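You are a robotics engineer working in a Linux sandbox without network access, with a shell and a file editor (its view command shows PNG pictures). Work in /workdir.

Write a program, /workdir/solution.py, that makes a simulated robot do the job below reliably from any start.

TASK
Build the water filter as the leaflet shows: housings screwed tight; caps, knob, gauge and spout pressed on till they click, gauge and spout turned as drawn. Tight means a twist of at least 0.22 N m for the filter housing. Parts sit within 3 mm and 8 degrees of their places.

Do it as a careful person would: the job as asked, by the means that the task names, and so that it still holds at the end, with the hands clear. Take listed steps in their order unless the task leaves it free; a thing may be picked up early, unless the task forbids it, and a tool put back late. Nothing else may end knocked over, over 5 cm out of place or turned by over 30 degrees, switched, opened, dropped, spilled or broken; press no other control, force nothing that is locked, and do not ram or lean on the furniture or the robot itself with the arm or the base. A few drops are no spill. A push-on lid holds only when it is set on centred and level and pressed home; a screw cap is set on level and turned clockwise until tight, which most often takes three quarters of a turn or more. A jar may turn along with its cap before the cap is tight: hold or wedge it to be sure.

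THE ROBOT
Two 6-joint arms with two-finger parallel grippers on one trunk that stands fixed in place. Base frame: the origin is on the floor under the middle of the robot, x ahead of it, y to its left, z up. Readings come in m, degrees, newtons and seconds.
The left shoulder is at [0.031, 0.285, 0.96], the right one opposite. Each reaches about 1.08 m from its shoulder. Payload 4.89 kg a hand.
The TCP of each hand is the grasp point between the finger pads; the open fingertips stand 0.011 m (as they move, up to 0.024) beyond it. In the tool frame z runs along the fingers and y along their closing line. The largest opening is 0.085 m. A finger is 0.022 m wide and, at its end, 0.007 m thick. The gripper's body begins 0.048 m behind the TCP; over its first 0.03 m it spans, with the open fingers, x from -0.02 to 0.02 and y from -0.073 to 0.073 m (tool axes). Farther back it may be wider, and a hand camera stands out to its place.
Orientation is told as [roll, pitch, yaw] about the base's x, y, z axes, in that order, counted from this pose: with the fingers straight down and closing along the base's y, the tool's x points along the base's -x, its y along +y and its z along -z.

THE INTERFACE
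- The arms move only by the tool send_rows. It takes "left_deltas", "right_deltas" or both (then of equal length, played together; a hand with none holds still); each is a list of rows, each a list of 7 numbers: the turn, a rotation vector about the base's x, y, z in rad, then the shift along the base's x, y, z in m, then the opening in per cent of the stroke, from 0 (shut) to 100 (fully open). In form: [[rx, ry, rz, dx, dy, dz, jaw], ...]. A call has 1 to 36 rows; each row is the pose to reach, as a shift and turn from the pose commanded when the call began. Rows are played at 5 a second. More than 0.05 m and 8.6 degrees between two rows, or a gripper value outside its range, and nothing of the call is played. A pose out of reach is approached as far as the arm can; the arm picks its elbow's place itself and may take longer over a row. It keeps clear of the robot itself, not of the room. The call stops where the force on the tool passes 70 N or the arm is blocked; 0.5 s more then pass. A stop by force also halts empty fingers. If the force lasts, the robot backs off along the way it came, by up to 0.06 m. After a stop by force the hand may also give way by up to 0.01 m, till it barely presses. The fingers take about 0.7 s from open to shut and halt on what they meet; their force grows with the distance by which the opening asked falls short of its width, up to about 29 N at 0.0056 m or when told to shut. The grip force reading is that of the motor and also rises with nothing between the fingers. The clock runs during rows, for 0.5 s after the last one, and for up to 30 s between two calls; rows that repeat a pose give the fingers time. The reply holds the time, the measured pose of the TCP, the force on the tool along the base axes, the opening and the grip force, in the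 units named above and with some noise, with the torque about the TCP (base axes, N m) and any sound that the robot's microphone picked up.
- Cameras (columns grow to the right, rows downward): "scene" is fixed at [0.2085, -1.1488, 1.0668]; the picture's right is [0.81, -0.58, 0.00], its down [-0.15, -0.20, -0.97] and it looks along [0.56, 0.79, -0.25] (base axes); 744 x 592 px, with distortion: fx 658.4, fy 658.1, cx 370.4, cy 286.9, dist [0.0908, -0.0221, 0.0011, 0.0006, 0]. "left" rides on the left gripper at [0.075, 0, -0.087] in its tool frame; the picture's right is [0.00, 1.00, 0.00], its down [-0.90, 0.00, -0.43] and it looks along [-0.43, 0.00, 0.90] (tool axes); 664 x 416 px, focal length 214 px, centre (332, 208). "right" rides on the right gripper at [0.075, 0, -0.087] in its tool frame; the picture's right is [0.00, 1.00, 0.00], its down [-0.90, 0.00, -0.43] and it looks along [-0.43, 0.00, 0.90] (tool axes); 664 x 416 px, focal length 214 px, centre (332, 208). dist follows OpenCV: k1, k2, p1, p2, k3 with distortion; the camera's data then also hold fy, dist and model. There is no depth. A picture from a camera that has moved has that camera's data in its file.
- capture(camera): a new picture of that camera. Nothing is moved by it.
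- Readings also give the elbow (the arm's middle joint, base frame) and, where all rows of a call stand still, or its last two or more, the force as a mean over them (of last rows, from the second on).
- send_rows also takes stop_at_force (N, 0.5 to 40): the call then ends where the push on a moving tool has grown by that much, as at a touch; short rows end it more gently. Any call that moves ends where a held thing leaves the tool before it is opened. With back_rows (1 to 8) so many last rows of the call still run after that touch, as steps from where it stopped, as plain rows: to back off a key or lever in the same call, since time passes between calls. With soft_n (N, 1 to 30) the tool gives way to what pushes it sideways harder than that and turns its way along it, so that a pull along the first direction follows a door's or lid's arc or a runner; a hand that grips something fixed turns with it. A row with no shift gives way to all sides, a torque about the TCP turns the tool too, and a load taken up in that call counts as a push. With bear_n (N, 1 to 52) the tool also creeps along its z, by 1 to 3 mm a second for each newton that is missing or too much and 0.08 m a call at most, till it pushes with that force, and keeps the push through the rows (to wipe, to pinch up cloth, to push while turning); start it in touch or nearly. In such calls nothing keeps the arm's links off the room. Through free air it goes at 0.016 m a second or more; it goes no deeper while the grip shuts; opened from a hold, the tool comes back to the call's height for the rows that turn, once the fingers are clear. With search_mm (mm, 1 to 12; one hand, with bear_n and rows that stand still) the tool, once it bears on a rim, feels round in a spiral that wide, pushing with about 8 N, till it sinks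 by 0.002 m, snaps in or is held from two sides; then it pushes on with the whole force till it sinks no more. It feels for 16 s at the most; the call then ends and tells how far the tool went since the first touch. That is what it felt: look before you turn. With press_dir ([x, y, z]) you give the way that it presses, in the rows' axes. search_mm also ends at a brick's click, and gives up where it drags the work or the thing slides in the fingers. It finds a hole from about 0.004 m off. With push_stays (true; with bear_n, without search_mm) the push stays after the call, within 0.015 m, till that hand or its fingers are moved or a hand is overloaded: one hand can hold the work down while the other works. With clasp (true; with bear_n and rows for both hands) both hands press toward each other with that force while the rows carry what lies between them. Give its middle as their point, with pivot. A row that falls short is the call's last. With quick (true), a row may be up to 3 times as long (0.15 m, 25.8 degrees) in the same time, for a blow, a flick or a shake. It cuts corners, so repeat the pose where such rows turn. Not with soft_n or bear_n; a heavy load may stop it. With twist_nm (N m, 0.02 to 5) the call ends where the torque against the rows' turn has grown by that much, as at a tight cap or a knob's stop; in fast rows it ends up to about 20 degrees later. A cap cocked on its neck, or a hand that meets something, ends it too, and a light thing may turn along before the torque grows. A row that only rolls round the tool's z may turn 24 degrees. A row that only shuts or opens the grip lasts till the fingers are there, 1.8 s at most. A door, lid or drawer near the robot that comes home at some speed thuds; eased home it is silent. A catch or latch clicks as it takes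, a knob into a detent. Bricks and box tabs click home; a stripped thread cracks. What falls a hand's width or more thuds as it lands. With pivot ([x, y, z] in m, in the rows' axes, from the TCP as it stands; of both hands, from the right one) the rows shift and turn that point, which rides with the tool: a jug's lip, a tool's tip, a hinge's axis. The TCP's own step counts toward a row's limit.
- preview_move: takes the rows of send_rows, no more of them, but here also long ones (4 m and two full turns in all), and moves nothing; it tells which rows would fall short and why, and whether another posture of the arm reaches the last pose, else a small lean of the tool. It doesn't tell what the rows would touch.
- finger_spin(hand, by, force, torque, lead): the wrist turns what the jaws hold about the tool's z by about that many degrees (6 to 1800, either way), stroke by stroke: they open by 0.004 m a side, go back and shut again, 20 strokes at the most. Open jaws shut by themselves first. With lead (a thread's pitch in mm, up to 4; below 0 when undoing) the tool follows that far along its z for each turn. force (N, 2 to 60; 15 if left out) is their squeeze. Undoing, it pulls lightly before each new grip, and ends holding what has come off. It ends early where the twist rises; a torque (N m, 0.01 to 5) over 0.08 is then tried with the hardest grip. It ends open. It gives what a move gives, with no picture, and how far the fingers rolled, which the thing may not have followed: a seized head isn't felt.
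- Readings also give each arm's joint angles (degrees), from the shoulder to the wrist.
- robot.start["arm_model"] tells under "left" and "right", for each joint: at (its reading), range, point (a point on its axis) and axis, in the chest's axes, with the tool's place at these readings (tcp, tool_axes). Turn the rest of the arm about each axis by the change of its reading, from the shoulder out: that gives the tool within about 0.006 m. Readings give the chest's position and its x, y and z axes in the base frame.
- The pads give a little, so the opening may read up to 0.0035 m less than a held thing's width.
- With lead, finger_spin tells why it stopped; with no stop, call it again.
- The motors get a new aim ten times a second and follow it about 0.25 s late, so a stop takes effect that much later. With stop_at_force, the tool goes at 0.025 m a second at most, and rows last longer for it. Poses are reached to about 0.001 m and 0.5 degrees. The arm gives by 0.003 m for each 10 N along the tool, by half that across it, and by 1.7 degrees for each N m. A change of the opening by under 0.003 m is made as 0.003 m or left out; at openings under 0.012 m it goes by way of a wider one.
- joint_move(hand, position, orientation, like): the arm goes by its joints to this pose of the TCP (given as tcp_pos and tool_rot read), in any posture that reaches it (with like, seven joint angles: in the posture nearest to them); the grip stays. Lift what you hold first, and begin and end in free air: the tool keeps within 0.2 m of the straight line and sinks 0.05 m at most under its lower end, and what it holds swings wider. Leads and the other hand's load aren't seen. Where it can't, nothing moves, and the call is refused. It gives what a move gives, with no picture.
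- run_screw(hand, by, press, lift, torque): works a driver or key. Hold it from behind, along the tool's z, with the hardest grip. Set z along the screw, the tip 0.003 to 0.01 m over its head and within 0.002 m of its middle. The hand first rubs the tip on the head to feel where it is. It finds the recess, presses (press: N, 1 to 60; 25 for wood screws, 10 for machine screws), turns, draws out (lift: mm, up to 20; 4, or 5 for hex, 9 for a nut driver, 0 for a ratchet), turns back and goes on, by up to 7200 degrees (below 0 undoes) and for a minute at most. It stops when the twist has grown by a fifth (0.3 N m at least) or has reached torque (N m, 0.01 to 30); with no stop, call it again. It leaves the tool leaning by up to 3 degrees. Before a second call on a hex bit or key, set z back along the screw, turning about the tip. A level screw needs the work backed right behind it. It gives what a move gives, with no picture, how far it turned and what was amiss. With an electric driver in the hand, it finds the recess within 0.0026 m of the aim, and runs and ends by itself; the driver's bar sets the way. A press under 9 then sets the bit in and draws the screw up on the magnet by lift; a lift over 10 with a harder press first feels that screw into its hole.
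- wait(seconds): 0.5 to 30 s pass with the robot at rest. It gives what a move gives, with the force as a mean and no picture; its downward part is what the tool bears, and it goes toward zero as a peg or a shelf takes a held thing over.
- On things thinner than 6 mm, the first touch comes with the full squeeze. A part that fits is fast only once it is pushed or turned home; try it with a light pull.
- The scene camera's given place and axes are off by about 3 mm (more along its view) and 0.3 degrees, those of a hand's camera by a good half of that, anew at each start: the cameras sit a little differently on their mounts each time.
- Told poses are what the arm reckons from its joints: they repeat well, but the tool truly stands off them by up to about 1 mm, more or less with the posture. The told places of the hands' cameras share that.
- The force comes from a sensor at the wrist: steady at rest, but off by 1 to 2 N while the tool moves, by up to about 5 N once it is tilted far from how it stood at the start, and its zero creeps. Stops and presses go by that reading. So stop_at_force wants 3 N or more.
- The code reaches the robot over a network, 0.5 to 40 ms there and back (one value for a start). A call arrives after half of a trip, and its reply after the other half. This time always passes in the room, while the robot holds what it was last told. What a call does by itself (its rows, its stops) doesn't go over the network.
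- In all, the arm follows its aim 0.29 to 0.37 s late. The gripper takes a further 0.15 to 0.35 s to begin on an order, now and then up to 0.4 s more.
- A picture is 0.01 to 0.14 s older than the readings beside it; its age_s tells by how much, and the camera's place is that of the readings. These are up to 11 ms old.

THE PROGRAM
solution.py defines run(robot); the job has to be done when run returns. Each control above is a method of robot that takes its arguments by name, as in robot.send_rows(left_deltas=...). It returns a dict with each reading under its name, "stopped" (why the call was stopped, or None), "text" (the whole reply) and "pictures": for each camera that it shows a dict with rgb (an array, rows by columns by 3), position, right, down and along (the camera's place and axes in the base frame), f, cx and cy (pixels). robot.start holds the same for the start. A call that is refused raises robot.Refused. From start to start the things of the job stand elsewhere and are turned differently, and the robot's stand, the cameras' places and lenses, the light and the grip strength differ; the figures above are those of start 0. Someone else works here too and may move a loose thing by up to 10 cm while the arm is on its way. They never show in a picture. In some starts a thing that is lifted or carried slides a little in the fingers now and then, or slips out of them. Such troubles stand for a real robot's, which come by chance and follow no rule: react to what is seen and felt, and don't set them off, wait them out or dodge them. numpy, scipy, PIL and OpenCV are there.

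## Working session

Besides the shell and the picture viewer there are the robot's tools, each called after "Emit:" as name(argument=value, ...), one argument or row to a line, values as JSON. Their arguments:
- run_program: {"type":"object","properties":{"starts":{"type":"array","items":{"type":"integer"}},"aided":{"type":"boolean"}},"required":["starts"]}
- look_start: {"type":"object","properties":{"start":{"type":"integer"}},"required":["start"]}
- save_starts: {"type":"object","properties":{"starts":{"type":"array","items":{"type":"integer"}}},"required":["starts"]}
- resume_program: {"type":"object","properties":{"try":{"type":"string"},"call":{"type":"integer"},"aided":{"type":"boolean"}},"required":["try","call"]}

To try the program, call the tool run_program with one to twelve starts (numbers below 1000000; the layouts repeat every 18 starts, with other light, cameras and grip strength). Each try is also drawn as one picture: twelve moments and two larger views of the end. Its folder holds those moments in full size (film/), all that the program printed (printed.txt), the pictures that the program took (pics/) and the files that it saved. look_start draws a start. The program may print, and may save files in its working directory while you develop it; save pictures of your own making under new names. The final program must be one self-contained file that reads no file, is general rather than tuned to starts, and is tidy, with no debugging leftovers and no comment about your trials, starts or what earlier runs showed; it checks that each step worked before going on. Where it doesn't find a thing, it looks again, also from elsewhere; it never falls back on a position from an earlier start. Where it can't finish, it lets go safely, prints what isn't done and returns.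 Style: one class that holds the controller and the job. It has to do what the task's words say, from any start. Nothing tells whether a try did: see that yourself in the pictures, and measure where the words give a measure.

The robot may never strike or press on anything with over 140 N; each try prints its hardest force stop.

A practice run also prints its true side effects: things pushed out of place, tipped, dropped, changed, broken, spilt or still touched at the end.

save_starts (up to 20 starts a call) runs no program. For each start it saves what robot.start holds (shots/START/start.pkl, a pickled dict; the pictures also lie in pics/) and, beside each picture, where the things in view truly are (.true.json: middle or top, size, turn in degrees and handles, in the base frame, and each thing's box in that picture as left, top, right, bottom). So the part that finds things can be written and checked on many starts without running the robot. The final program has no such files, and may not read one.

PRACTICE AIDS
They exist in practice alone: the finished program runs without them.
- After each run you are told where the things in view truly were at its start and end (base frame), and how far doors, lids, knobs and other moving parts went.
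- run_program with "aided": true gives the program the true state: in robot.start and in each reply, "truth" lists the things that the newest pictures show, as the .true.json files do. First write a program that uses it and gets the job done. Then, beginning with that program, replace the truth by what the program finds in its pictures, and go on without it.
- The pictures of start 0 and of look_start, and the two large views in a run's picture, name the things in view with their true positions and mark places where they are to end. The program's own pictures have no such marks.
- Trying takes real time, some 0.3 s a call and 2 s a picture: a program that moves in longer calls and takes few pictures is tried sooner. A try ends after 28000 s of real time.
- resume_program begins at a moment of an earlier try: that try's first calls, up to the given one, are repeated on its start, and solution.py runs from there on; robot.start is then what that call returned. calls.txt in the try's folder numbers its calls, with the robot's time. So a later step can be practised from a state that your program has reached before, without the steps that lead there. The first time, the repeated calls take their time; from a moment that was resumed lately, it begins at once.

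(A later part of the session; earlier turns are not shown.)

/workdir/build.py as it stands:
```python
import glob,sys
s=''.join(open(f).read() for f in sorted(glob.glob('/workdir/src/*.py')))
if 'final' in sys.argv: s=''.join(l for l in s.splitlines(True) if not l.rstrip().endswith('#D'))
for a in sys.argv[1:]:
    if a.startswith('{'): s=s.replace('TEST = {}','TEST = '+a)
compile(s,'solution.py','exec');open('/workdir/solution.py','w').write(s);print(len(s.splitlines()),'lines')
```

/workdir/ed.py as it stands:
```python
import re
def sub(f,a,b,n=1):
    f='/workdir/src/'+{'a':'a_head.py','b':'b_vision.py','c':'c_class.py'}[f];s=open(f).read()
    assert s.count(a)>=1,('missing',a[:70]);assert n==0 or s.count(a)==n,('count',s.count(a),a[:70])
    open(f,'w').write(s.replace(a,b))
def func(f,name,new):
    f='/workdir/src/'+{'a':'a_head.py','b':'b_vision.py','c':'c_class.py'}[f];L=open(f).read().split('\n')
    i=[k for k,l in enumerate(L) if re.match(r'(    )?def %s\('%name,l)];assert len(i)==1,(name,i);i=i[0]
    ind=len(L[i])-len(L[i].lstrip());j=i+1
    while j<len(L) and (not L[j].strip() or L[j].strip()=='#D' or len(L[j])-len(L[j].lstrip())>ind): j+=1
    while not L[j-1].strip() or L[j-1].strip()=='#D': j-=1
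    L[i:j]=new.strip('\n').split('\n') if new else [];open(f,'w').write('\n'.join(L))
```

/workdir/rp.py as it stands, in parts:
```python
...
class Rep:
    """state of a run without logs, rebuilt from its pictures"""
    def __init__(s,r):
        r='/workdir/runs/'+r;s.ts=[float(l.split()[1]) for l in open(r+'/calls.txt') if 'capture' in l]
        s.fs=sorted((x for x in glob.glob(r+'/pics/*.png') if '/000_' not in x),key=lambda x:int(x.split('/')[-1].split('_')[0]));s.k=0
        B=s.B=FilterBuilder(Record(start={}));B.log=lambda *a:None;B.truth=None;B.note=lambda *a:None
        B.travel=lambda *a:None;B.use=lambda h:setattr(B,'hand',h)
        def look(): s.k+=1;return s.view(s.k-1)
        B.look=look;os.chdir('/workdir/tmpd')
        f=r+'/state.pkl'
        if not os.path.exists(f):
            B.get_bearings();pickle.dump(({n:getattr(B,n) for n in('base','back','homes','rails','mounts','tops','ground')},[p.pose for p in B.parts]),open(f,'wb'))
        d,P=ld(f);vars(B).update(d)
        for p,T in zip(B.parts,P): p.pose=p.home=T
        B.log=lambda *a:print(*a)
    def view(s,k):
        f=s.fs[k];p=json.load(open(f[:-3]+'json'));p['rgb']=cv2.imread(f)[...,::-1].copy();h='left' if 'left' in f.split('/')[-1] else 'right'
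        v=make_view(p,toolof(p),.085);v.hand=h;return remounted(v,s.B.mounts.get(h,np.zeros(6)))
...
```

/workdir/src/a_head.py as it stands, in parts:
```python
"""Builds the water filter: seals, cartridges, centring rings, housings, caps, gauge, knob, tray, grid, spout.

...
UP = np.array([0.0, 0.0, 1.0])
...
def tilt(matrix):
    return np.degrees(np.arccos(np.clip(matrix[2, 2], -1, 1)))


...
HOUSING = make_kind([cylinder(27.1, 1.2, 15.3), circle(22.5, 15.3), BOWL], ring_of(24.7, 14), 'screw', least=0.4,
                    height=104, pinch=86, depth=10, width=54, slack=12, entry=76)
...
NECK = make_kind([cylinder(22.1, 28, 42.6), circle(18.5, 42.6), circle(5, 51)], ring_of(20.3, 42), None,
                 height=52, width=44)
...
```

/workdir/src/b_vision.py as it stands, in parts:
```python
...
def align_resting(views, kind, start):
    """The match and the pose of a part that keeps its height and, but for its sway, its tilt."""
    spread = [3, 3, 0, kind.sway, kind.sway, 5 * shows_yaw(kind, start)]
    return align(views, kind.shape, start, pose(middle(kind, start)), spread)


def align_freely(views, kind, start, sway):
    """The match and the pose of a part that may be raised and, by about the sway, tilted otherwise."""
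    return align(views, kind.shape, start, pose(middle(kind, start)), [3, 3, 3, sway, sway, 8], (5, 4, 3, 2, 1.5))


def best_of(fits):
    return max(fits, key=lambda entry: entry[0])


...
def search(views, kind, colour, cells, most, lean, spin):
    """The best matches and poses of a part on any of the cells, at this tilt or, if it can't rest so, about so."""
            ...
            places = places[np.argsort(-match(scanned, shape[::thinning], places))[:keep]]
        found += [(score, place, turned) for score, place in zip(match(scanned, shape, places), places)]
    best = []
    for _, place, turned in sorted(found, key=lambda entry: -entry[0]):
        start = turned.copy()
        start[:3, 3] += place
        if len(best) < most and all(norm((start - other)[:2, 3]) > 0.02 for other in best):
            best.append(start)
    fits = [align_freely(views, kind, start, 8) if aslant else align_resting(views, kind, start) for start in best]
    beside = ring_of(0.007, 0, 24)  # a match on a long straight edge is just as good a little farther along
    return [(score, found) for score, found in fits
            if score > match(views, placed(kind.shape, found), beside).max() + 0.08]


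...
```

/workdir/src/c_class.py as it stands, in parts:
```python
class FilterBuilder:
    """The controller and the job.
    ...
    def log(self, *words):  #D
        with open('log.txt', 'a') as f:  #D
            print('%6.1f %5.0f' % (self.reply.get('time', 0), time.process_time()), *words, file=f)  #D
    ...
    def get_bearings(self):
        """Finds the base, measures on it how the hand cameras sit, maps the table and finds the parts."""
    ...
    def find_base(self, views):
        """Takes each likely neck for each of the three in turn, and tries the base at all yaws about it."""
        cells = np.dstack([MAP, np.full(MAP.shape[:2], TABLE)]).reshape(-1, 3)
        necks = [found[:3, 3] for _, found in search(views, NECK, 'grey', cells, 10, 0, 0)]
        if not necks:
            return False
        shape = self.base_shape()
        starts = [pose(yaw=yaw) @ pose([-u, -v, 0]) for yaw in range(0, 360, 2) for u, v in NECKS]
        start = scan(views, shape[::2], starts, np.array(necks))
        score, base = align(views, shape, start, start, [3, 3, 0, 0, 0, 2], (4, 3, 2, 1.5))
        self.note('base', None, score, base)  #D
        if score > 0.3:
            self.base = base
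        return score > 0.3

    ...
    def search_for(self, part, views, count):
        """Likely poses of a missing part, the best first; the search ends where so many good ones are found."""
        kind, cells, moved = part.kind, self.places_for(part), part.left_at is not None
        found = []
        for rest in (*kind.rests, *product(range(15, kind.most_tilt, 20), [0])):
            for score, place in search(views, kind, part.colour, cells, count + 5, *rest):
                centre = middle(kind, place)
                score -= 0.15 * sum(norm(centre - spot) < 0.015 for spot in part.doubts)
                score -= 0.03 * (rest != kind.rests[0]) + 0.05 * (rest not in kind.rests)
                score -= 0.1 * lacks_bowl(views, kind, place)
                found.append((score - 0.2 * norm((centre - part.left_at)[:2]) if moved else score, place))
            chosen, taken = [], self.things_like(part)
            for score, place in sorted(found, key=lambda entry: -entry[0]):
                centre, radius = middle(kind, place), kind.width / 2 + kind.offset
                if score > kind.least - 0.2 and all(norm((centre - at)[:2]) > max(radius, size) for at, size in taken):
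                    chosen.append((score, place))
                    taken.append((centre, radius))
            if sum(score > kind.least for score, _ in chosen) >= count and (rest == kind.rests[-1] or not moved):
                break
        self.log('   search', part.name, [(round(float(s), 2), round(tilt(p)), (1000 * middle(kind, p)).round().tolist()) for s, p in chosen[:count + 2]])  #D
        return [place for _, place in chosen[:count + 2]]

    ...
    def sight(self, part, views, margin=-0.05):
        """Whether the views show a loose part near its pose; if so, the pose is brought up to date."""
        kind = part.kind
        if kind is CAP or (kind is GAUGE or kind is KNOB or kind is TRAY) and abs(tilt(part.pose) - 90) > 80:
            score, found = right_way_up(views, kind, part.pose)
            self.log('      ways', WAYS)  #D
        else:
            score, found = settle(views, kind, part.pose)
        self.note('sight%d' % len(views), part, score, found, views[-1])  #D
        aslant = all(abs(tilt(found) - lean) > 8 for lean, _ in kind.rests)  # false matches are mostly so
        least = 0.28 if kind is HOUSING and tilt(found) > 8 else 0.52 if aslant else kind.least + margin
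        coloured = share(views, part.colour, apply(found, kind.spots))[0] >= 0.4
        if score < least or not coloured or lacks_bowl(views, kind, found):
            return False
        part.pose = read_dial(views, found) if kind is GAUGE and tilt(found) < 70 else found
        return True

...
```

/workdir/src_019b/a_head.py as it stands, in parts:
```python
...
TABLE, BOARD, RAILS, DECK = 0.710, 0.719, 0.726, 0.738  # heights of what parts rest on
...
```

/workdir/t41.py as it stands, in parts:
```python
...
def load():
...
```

```bash
cd /workdir && python3 - <<'E'
from ed import *
sub('b',"""    fits = [align_freely(views, kind, start, 8) if aslant else align_resting(views, kind, start) for start in best]
""","""    fits = [align_freely(views, kind, start, 8) for start in best]
    if not aslant:  # the free fit counts where it is clearly better, as for a part that leans on the edge of a board
        fits = [best_of([align_resting(views, kind, start), (score - 0.08, leaning)])
                for start, (score, leaning) in zip(best, fits)]
""")
sub('c',"""        necks = [found[:3, 3] for _, found in search(views, NECK, 'grey', cells, 10, 0, 0)]
""","""        necks = [[*found[:2, 3], TABLE] for _, found in search(views, NECK, 'grey', cells, 10, 0, 0)]
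""")
sub('c',"""                score -= 0.03 * (rest != kind.rests[0]) + 0.05 * (rest not in kind.rests)
""","""                score -= (0.03 if moved else 0.13) * (rest != kind.rests[0]) + 0.05 * (rest not in kind.rests)
""")
sub('c',"""        aslant = all(abs(tilt(found) - lean) > 8 for lean, _ in kind.rests)  # false matches are mostly so
        least = 0.28 if kind is HOUSING and tilt(found) > 8 else 0.52 if aslant else kind.least + margin
""","""        least = kind.least + margin
        if kind is HOUSING and tilt(found) > 8:
            least = 0.28
        elif tilt(found) > 20 and all(abs(tilt(found) - lean) > 8 for lean, _ in kind.rests):
            least = 0.52  # false matches mostly lie aslant
""")
E
python3 build.py
cat > t44.py <<'E'
from rp import *
import re
for r in sys.argv[1:]:
    f='/workdir/runs/%s/state.pkl'%r
    R=Rep.__new__(Rep);d='/workdir/runs/'+r
    R.ts=[float(l.split()[1]) for l in open(d+'/calls.txt') if 'capture' in l]
    R.fs=sorted((x for x in glob.glob(d+'/pics/*.png') if '/000_' not in x),key=lambda x:int(x.split('/')[-1].split('_')[0]));R.k=0
    B=R.B=FilterBuilder(Record(start={}));L=[];B.log=lambda *a:L.append(a);B.truth=None;B.note=lambda *a:None
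    B.travel=lambda *a:None;B.use=lambda h:setattr(B,'hand',h)
    def look(): R.k+=1;return R.view(R.k-1)
    B.look=look;os.chdir('/workdir/tmpd');t=time.time();B.get_bearings()
    S=[a for a in L if 'search' in a[0]];need={'seal':3,'centring':3,'housing':3}
    row=[]
    for _,name,c in S:
        n=need.get(name.split()[0],1)
        row.append(name.replace('cartridge','C').replace('centring ','').replace('drip ','').replace(' ','')[:7]+' '+('%.2f'%c[n-1][0] if len(c)>=n else 'MISSING')+''.join('^%d'%x[1] for x in c[:n] if x[1]>4)+('/%.2f'%c[n][0] if len(c)>n else ''))
    print(r[4:],'%.0fs back %.3f'%(time.time()-t,B.back),*row,flush=True)
E
R=$(ls runs | grep -E "^02[48]_start" | tr '\n' ' '); set -- $R; (python3 t44.py ${@:1:12} > o1.txt 2>&1 & python3 t44.py ${@:13:12} > o2.txt 2>&1; wait); cat o1.txt o2.txt
```

```text
1808 lines
start1008 22s back 0.883 seal1 0.84 ring1 0.84 knob 0.79 mineral 0.87 bluecap 0.81 carbonC 0.82 blackca 0.70/0.32 gauge 0.76/0.45 sedimen 0.78 whiteca 0.78/0.48 housing 0.59 tray 0.82 grid 0.62 spout 0.55
start1009 20s back 0.835 seal1 0.75 ring1 0.77 knob 0.76 mineral 0.79 bluecap 0.82 carbonC 0.63 blackca 0.70 gauge 0.73 sedimen 0.64 whiteca 0.72 housing 0.55 tray 0.70 grid 0.47 spout 0.48
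start1010 23s back 0.967 seal1 0.88 ring1 0.88 knob 0.79 mineral 0.80 bluecap 0.83 carbonC 0.75 blackca 0.70 gauge 0.77/0.39 sedimen 0.77 whiteca 0.81/0.60 housing 0.56/0.25 tray 0.79/0.43 grid 0.57 spout 0.57
start1011 21s back 0.887 seal1 0.84 ring1 0.86 knob 0.78 mineral 0.85 bluecap 0.82 carbonC 0.84 blackca 0.66 gauge 0.76/0.44 sedimen 0.82 whiteca 0.78/0.44 housing 0.62 tray 0.80 grid 0.46 spout 0.56
start1012 21s back 0.840 seal1 0.84 ring1 0.86 knob 0.81 mineral 0.83 bluecap 0.82 carbonC 0.81 blackca 0.73 gauge 0.76/0.35 sedimen 0.75 whiteca 0.80 housing 0.63 tray 0.83 grid 0.64 spout 0.57
start1014 20s back 0.942 seal1 0.88 ring1 0.88 knob 0.78 mineral 0.79 bluecap 0.86 carbonC 0.71 blackca 0.69/0.34 gauge 0.76 sedimen 0.77 whiteca 0.82/0.49 housing 0.56 tray 0.82 grid 0.52 spout 0.61
start1016 19s back 0.816 seal1 0.84 ring1 0.85 knob 0.82 mineral 0.82 bluecap 0.83 carbonC 0.77 blackca 0.74/0.34 gauge 0.78 sedimen 0.75 whiteca 0.79/0.44 housing 0.65 tray 0.84 grid 0.65 spout 0.62
start1018 20s back 0.835 seal1 0.83 ring1 0.82 knob 0.80 mineral 0.76 bluecap 0.85 carbonC 0.78 blackca 0.76 gauge 0.77 sedimen 0.77 whiteca 0.83/0.38 housing 0.60 tray 0.82 grid 0.69 spout 0.53
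start1020 20s back 0.817 seal1 0.79 ring1 0.84 knob 0.78 mineral 0.82 bluecap 0.84 carbonC 0.77 blackca 0.72/0.32 gauge 0.71 sedimen 0.77 whiteca 0.80 housing 0.58 tray 0.80 grid 0.57 spout 0.46/0.22
start1022 21s back 0.859 seal1 0.86 ring1 0.85 knob 0.81 mineral 0.82 bluecap 0.85 carbonC 0.78 blackca 0.71/0.32 gauge 0.79/0.39 sedimen 0.75 whiteca 0.80/0.43 housing 0.55 tray 0.84 grid 0.63 spout 0.54
start1024 21s back 0.922 seal1 0.88 ring1 0.90 knob 0.81 mineral 0.83 bluecap 0.72 carbonC 0.78 blackca 0.63 gauge 0.75/0.36 sedimen 0.75 whiteca 0.81/0.49 housing 0.60 tray 0.82 grid 0.62 spout 0.55/0.35
start1025 19s back 0.839 seal1 0.81 ring1 0.84 knob 0.79 mineral 0.79 bluecap 0.82 carbonC 0.77 blackca 0.65 gauge 0.74 sedimen 0.72 whiteca 0.81 housing 0.58 tray 0.82 grid 0.49^12 spout 0.50
start2016 21s back 0.883 seal1 0.84 ring1 0.85 knob 0.79 mineral 0.84 bluecap 0.81 carbonC 0.76 blackca 0.71/0.35 gauge 0.77/0.33 sedimen 0.76 whiteca 0.76/0.47 housing 0.53 tray 0.82 grid 0.58 spout 0.55
start2018 22s back 0.965 seal1 0.85 ring1 0.87 knob 0.78 mineral 0.81 bluecap 0.83 carbonC 0.73 blackca 0.72 gauge 0.76/0.36 sedimen 0.78 whiteca 0.81/0.61 housing 0.54 tray 0.81 grid 0.59 spout 0.59
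start2021 21s back 0.842 seal1 0.80 ring1 0.85 knob 0.81 mineral 0.83 bluecap 0.80 carbonC 0.76 blackca 0.76 gauge 0.74/0.35 sedimen 0.75 whiteca 0.74/0.49 housing 0.59 tray 0.79 grid 0.61 spout 0.55
start2022 20s back 0.939 seal1 0.86 ring1 0.88 knob 0.78 mineral 0.81 bluecap 0.86 carbonC 0.76 blackca 0.69 gauge 0.73/0.36 sedimen 0.76 whiteca 0.80/0.35 housing 0.58 tray 0.82 grid 0.53 spout 0.58
start2023 21s back 0.881 seal1 0.84 ring1 0.83 knob 0.75 mineral 0.79 bluecap 0.85 carbonC 0.80 blackca 0.72 gauge 0.72/0.31 sedimen 0.79/0.34 whiteca 0.80/0.49 housing 0.62 tray 0.81 grid 0.60 spout 0.51
start2024 20s back 0.816 seal1 0.84 ring1 0.83 knob 0.81 mineral 0.86 bluecap 0.83 carbonC 0.78 blackca 0.73/0.33 gauge 0.77 sedimen 0.78 whiteca 0.78 housing 0.64 tray 0.82 grid 0.62/0.41 spout 0.61
start2025 20s back 0.832 seal1 0.83 ring1 0.80 knob 0.78 mineral 0.74 bluecap 0.84 carbonC 0.72 blackca 0.79 gauge 0.78 sedimen 0.73 whiteca 0.84 housing 0.52 tray 0.84 grid 0.62 spout 0.56
start2027 20s back 0.872 seal1 0.85 ring1 0.83 knob 0.83 mineral 0.82 bluecap 0.85 carbonC 0.66 blackca 0.76 gauge 0.79 sedimen 0.70 whiteca 0.81/0.35 housing 0.52 tray 0.83 grid 0.68 spout 0.59
start2029 21s back 0.927 seal1 0.88 ring1 0.90 knob 0.80 mineral 0.84 bluecap 0.85 carbonC 0.78 blackca 0.68 gauge 0.74/0.34 sedimen 0.77 whiteca 0.80/0.55 housing 0.64 tray 0.79/0.31 grid 0.52 spout 0.53
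start2030 21s back 0.860 seal1 0.86 ring1 0.85 knob 0.83 mineral 0.84 bluecap 0.86 carbonC 0.79 blackca 0.73 gauge 0.79/0.31 sedimen 0.78 whiteca 0.81/0.48 housing 0.61 tray 0.86 grid 0.62 spout 0.58
start2031 20s back 0.818 seal1 0.84 ring1 0.84 knob 0.81 mineral 0.83 bluecap 0.84 carbonC 0.71 blackca 0.72 gauge 0.78 sedimen 0.72 whiteca 0.78/0.33 housing 0.57 tray 0.77/0.48 grid 0.67/0.24 spout 0.52
start2033 19s back 0.839 seal1 0.84 ring1 0.81 knob 0.81 mineral 0.77 bluecap 0.83 carbonC 0.72 blackca 0.72 gauge 0.77 sedimen 0.70 whiteca 0.83 housing 0.52 tray 0.84 grid 0.45^11 spout 0.52
```

```bash
cd /workdir; python3 - <<'E'
import glob,re
for f in sorted(glob.glob('runs/02[0-7]*/log.txt')):
    L=open(f).read().split('\n');d=[re.search(r'DROP (.*?) \[',l).group(1) for l in L if 'INJECTED' in l];g=[l.split('GAVE UP')[1].strip()[:60] for l in L if 'GAVE UP' in l]
    if d: print(f.split('/')[1],d,g,L[-2].split()[0])
E
```

```text
021_start10 ['white cap', 'knob'] [] 595.0
021_start15 ['blue cap', 'knob', 'drip tray', 'drip grid'] ['black cap the black cap could not be fitted', 'spout the spout could not be fitted'] 2546.5
021_start8 ['white cap'] ['gauge the gauge could not be fitted', 'knob the knob was not found', 'drip tray the drip tray was not found', 'spout the spout was not found'] 2131.6
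022_start12 ['black cap', 'blue cap', 'drip tray'] ['spout the spout could not be fitted'] 1302.3
022_start14 ['black cap', 'blue cap'] ['spout the spout could not be fitted'] 783.9
022_start15 ['blue cap', 'drip tray'] ['drip tray the drip tray could not be fitted', 'spout the spout could not be fitted'] 2614.5
022_start16 ['blue cap', 'drip tray'] ['drip tray the drip tray could not be fitted', 'spout the spout could not be fitted'] 1803.8
023_start0 ['sediment cartridge', 'carbon cartridge', 'mineral cartridge', 'centring ring 1', 'centring ring 3'] [] 580.0
023_start1 ['housing 2', 'housing 3'] ['housing 3 the housing 3 was not found'] 1198.6
023_start10 ['seal 1', 'seal 3', 'sediment cartridge', 'carbon cartridge', 'mineral cartridge'] ['seal 1 the seal 1 could not be fitted'] 946.0
023_start12 ['carbon cartridge', 'mineral cartridge', 'centring ring 1', 'centring ring 2', 'centring ring 3'] [] 636.9
023_start14 ['housing 1', 'housing 2'] ['housing 1 the housing 1 was not found', 'housing 2 the housing 2 could not be fitted'] 947.7
023_start2 ['seal 2', 'seal 3', 'sediment cartridge', 'carbon cartridge'] ['seal 2 the seal 2 could not be fitted', 'seal 3 the seal 3 could not be fitted', 'carbon cartridge the carbon cartridge was not found'] 1208.3
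023_start3 ['housing 1'] ['housing 1 the housing 1 was not found'] 971.6
023_start4 ['sediment cartridge', 'carbon cartridge', 'mineral cartridge'] ['sediment cartridge the sediment cartridge was not found'] 946.1
023_start5 ['seal 1', 'seal 2', 'seal 3', 'sediment cartridge'] ['seal 1 the seal 1 could not be fitted', 'seal 2 the seal 2 could not be fitted'] 972.9
023_start6 ['seal 1', 'seal 2', 'seal 3'] ['seal 1 the seal 1 could not be fitted', 'seal 2 the seal 2 could not be fitted'] 1011.2
023_start8 ['sediment cartridge', 'carbon cartridge', 'mineral cartridge', 'centring ring 1'] ['sediment cartridge the sediment cartridge could not be fitte', 'centring ring 1 the centring ring 1 could not be fitted'] 1038.6
023_start9 ['housing 1', 'housing 2'] ['housing 1 the housing 1 was not found'] 1042.6
```

```bash
cd /workdir && python3 build.py "{'drop':0.7,'until':1000,'seed':11,'groups':[(['cartridge','ring','housing'],['housing']),(['seal','cartridge'],['seal','cartridge']),(['cap','gauge','knob'],['cap','gauge','knob']),(['cartridge','housing'],['housing']),(['cartridge','ring'],['cartridge','ring']),(['tray','grid','spout'],['tray','grid','spout'])]}" && python3 - <<'E'
import glob,pickle,re
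for f in sorted(glob.glob('/workdir/shots/*/start.pkl'),key=lambda f:int(f.split('/')[-2].replace('start',''))):
    s=pickle.load(open(f,'rb'));print(f.split('/')[-2],int(1e4*abs(s['right_tcp_pos'][0]))%6,end=' | ')
E
```

```text
1808 lines
0 4 | 1 5 | 2 0 | 3 5 | 4 4 | 5 3 | 6 0 | 7 0 | 8 1 | 9 2 | 10 0 | 11 5 | 12 4 | 13 5 | 14 2 | 15 4 | 16 0 | 17 1 | 18 0 | 36 2 | 54 5 | 
```

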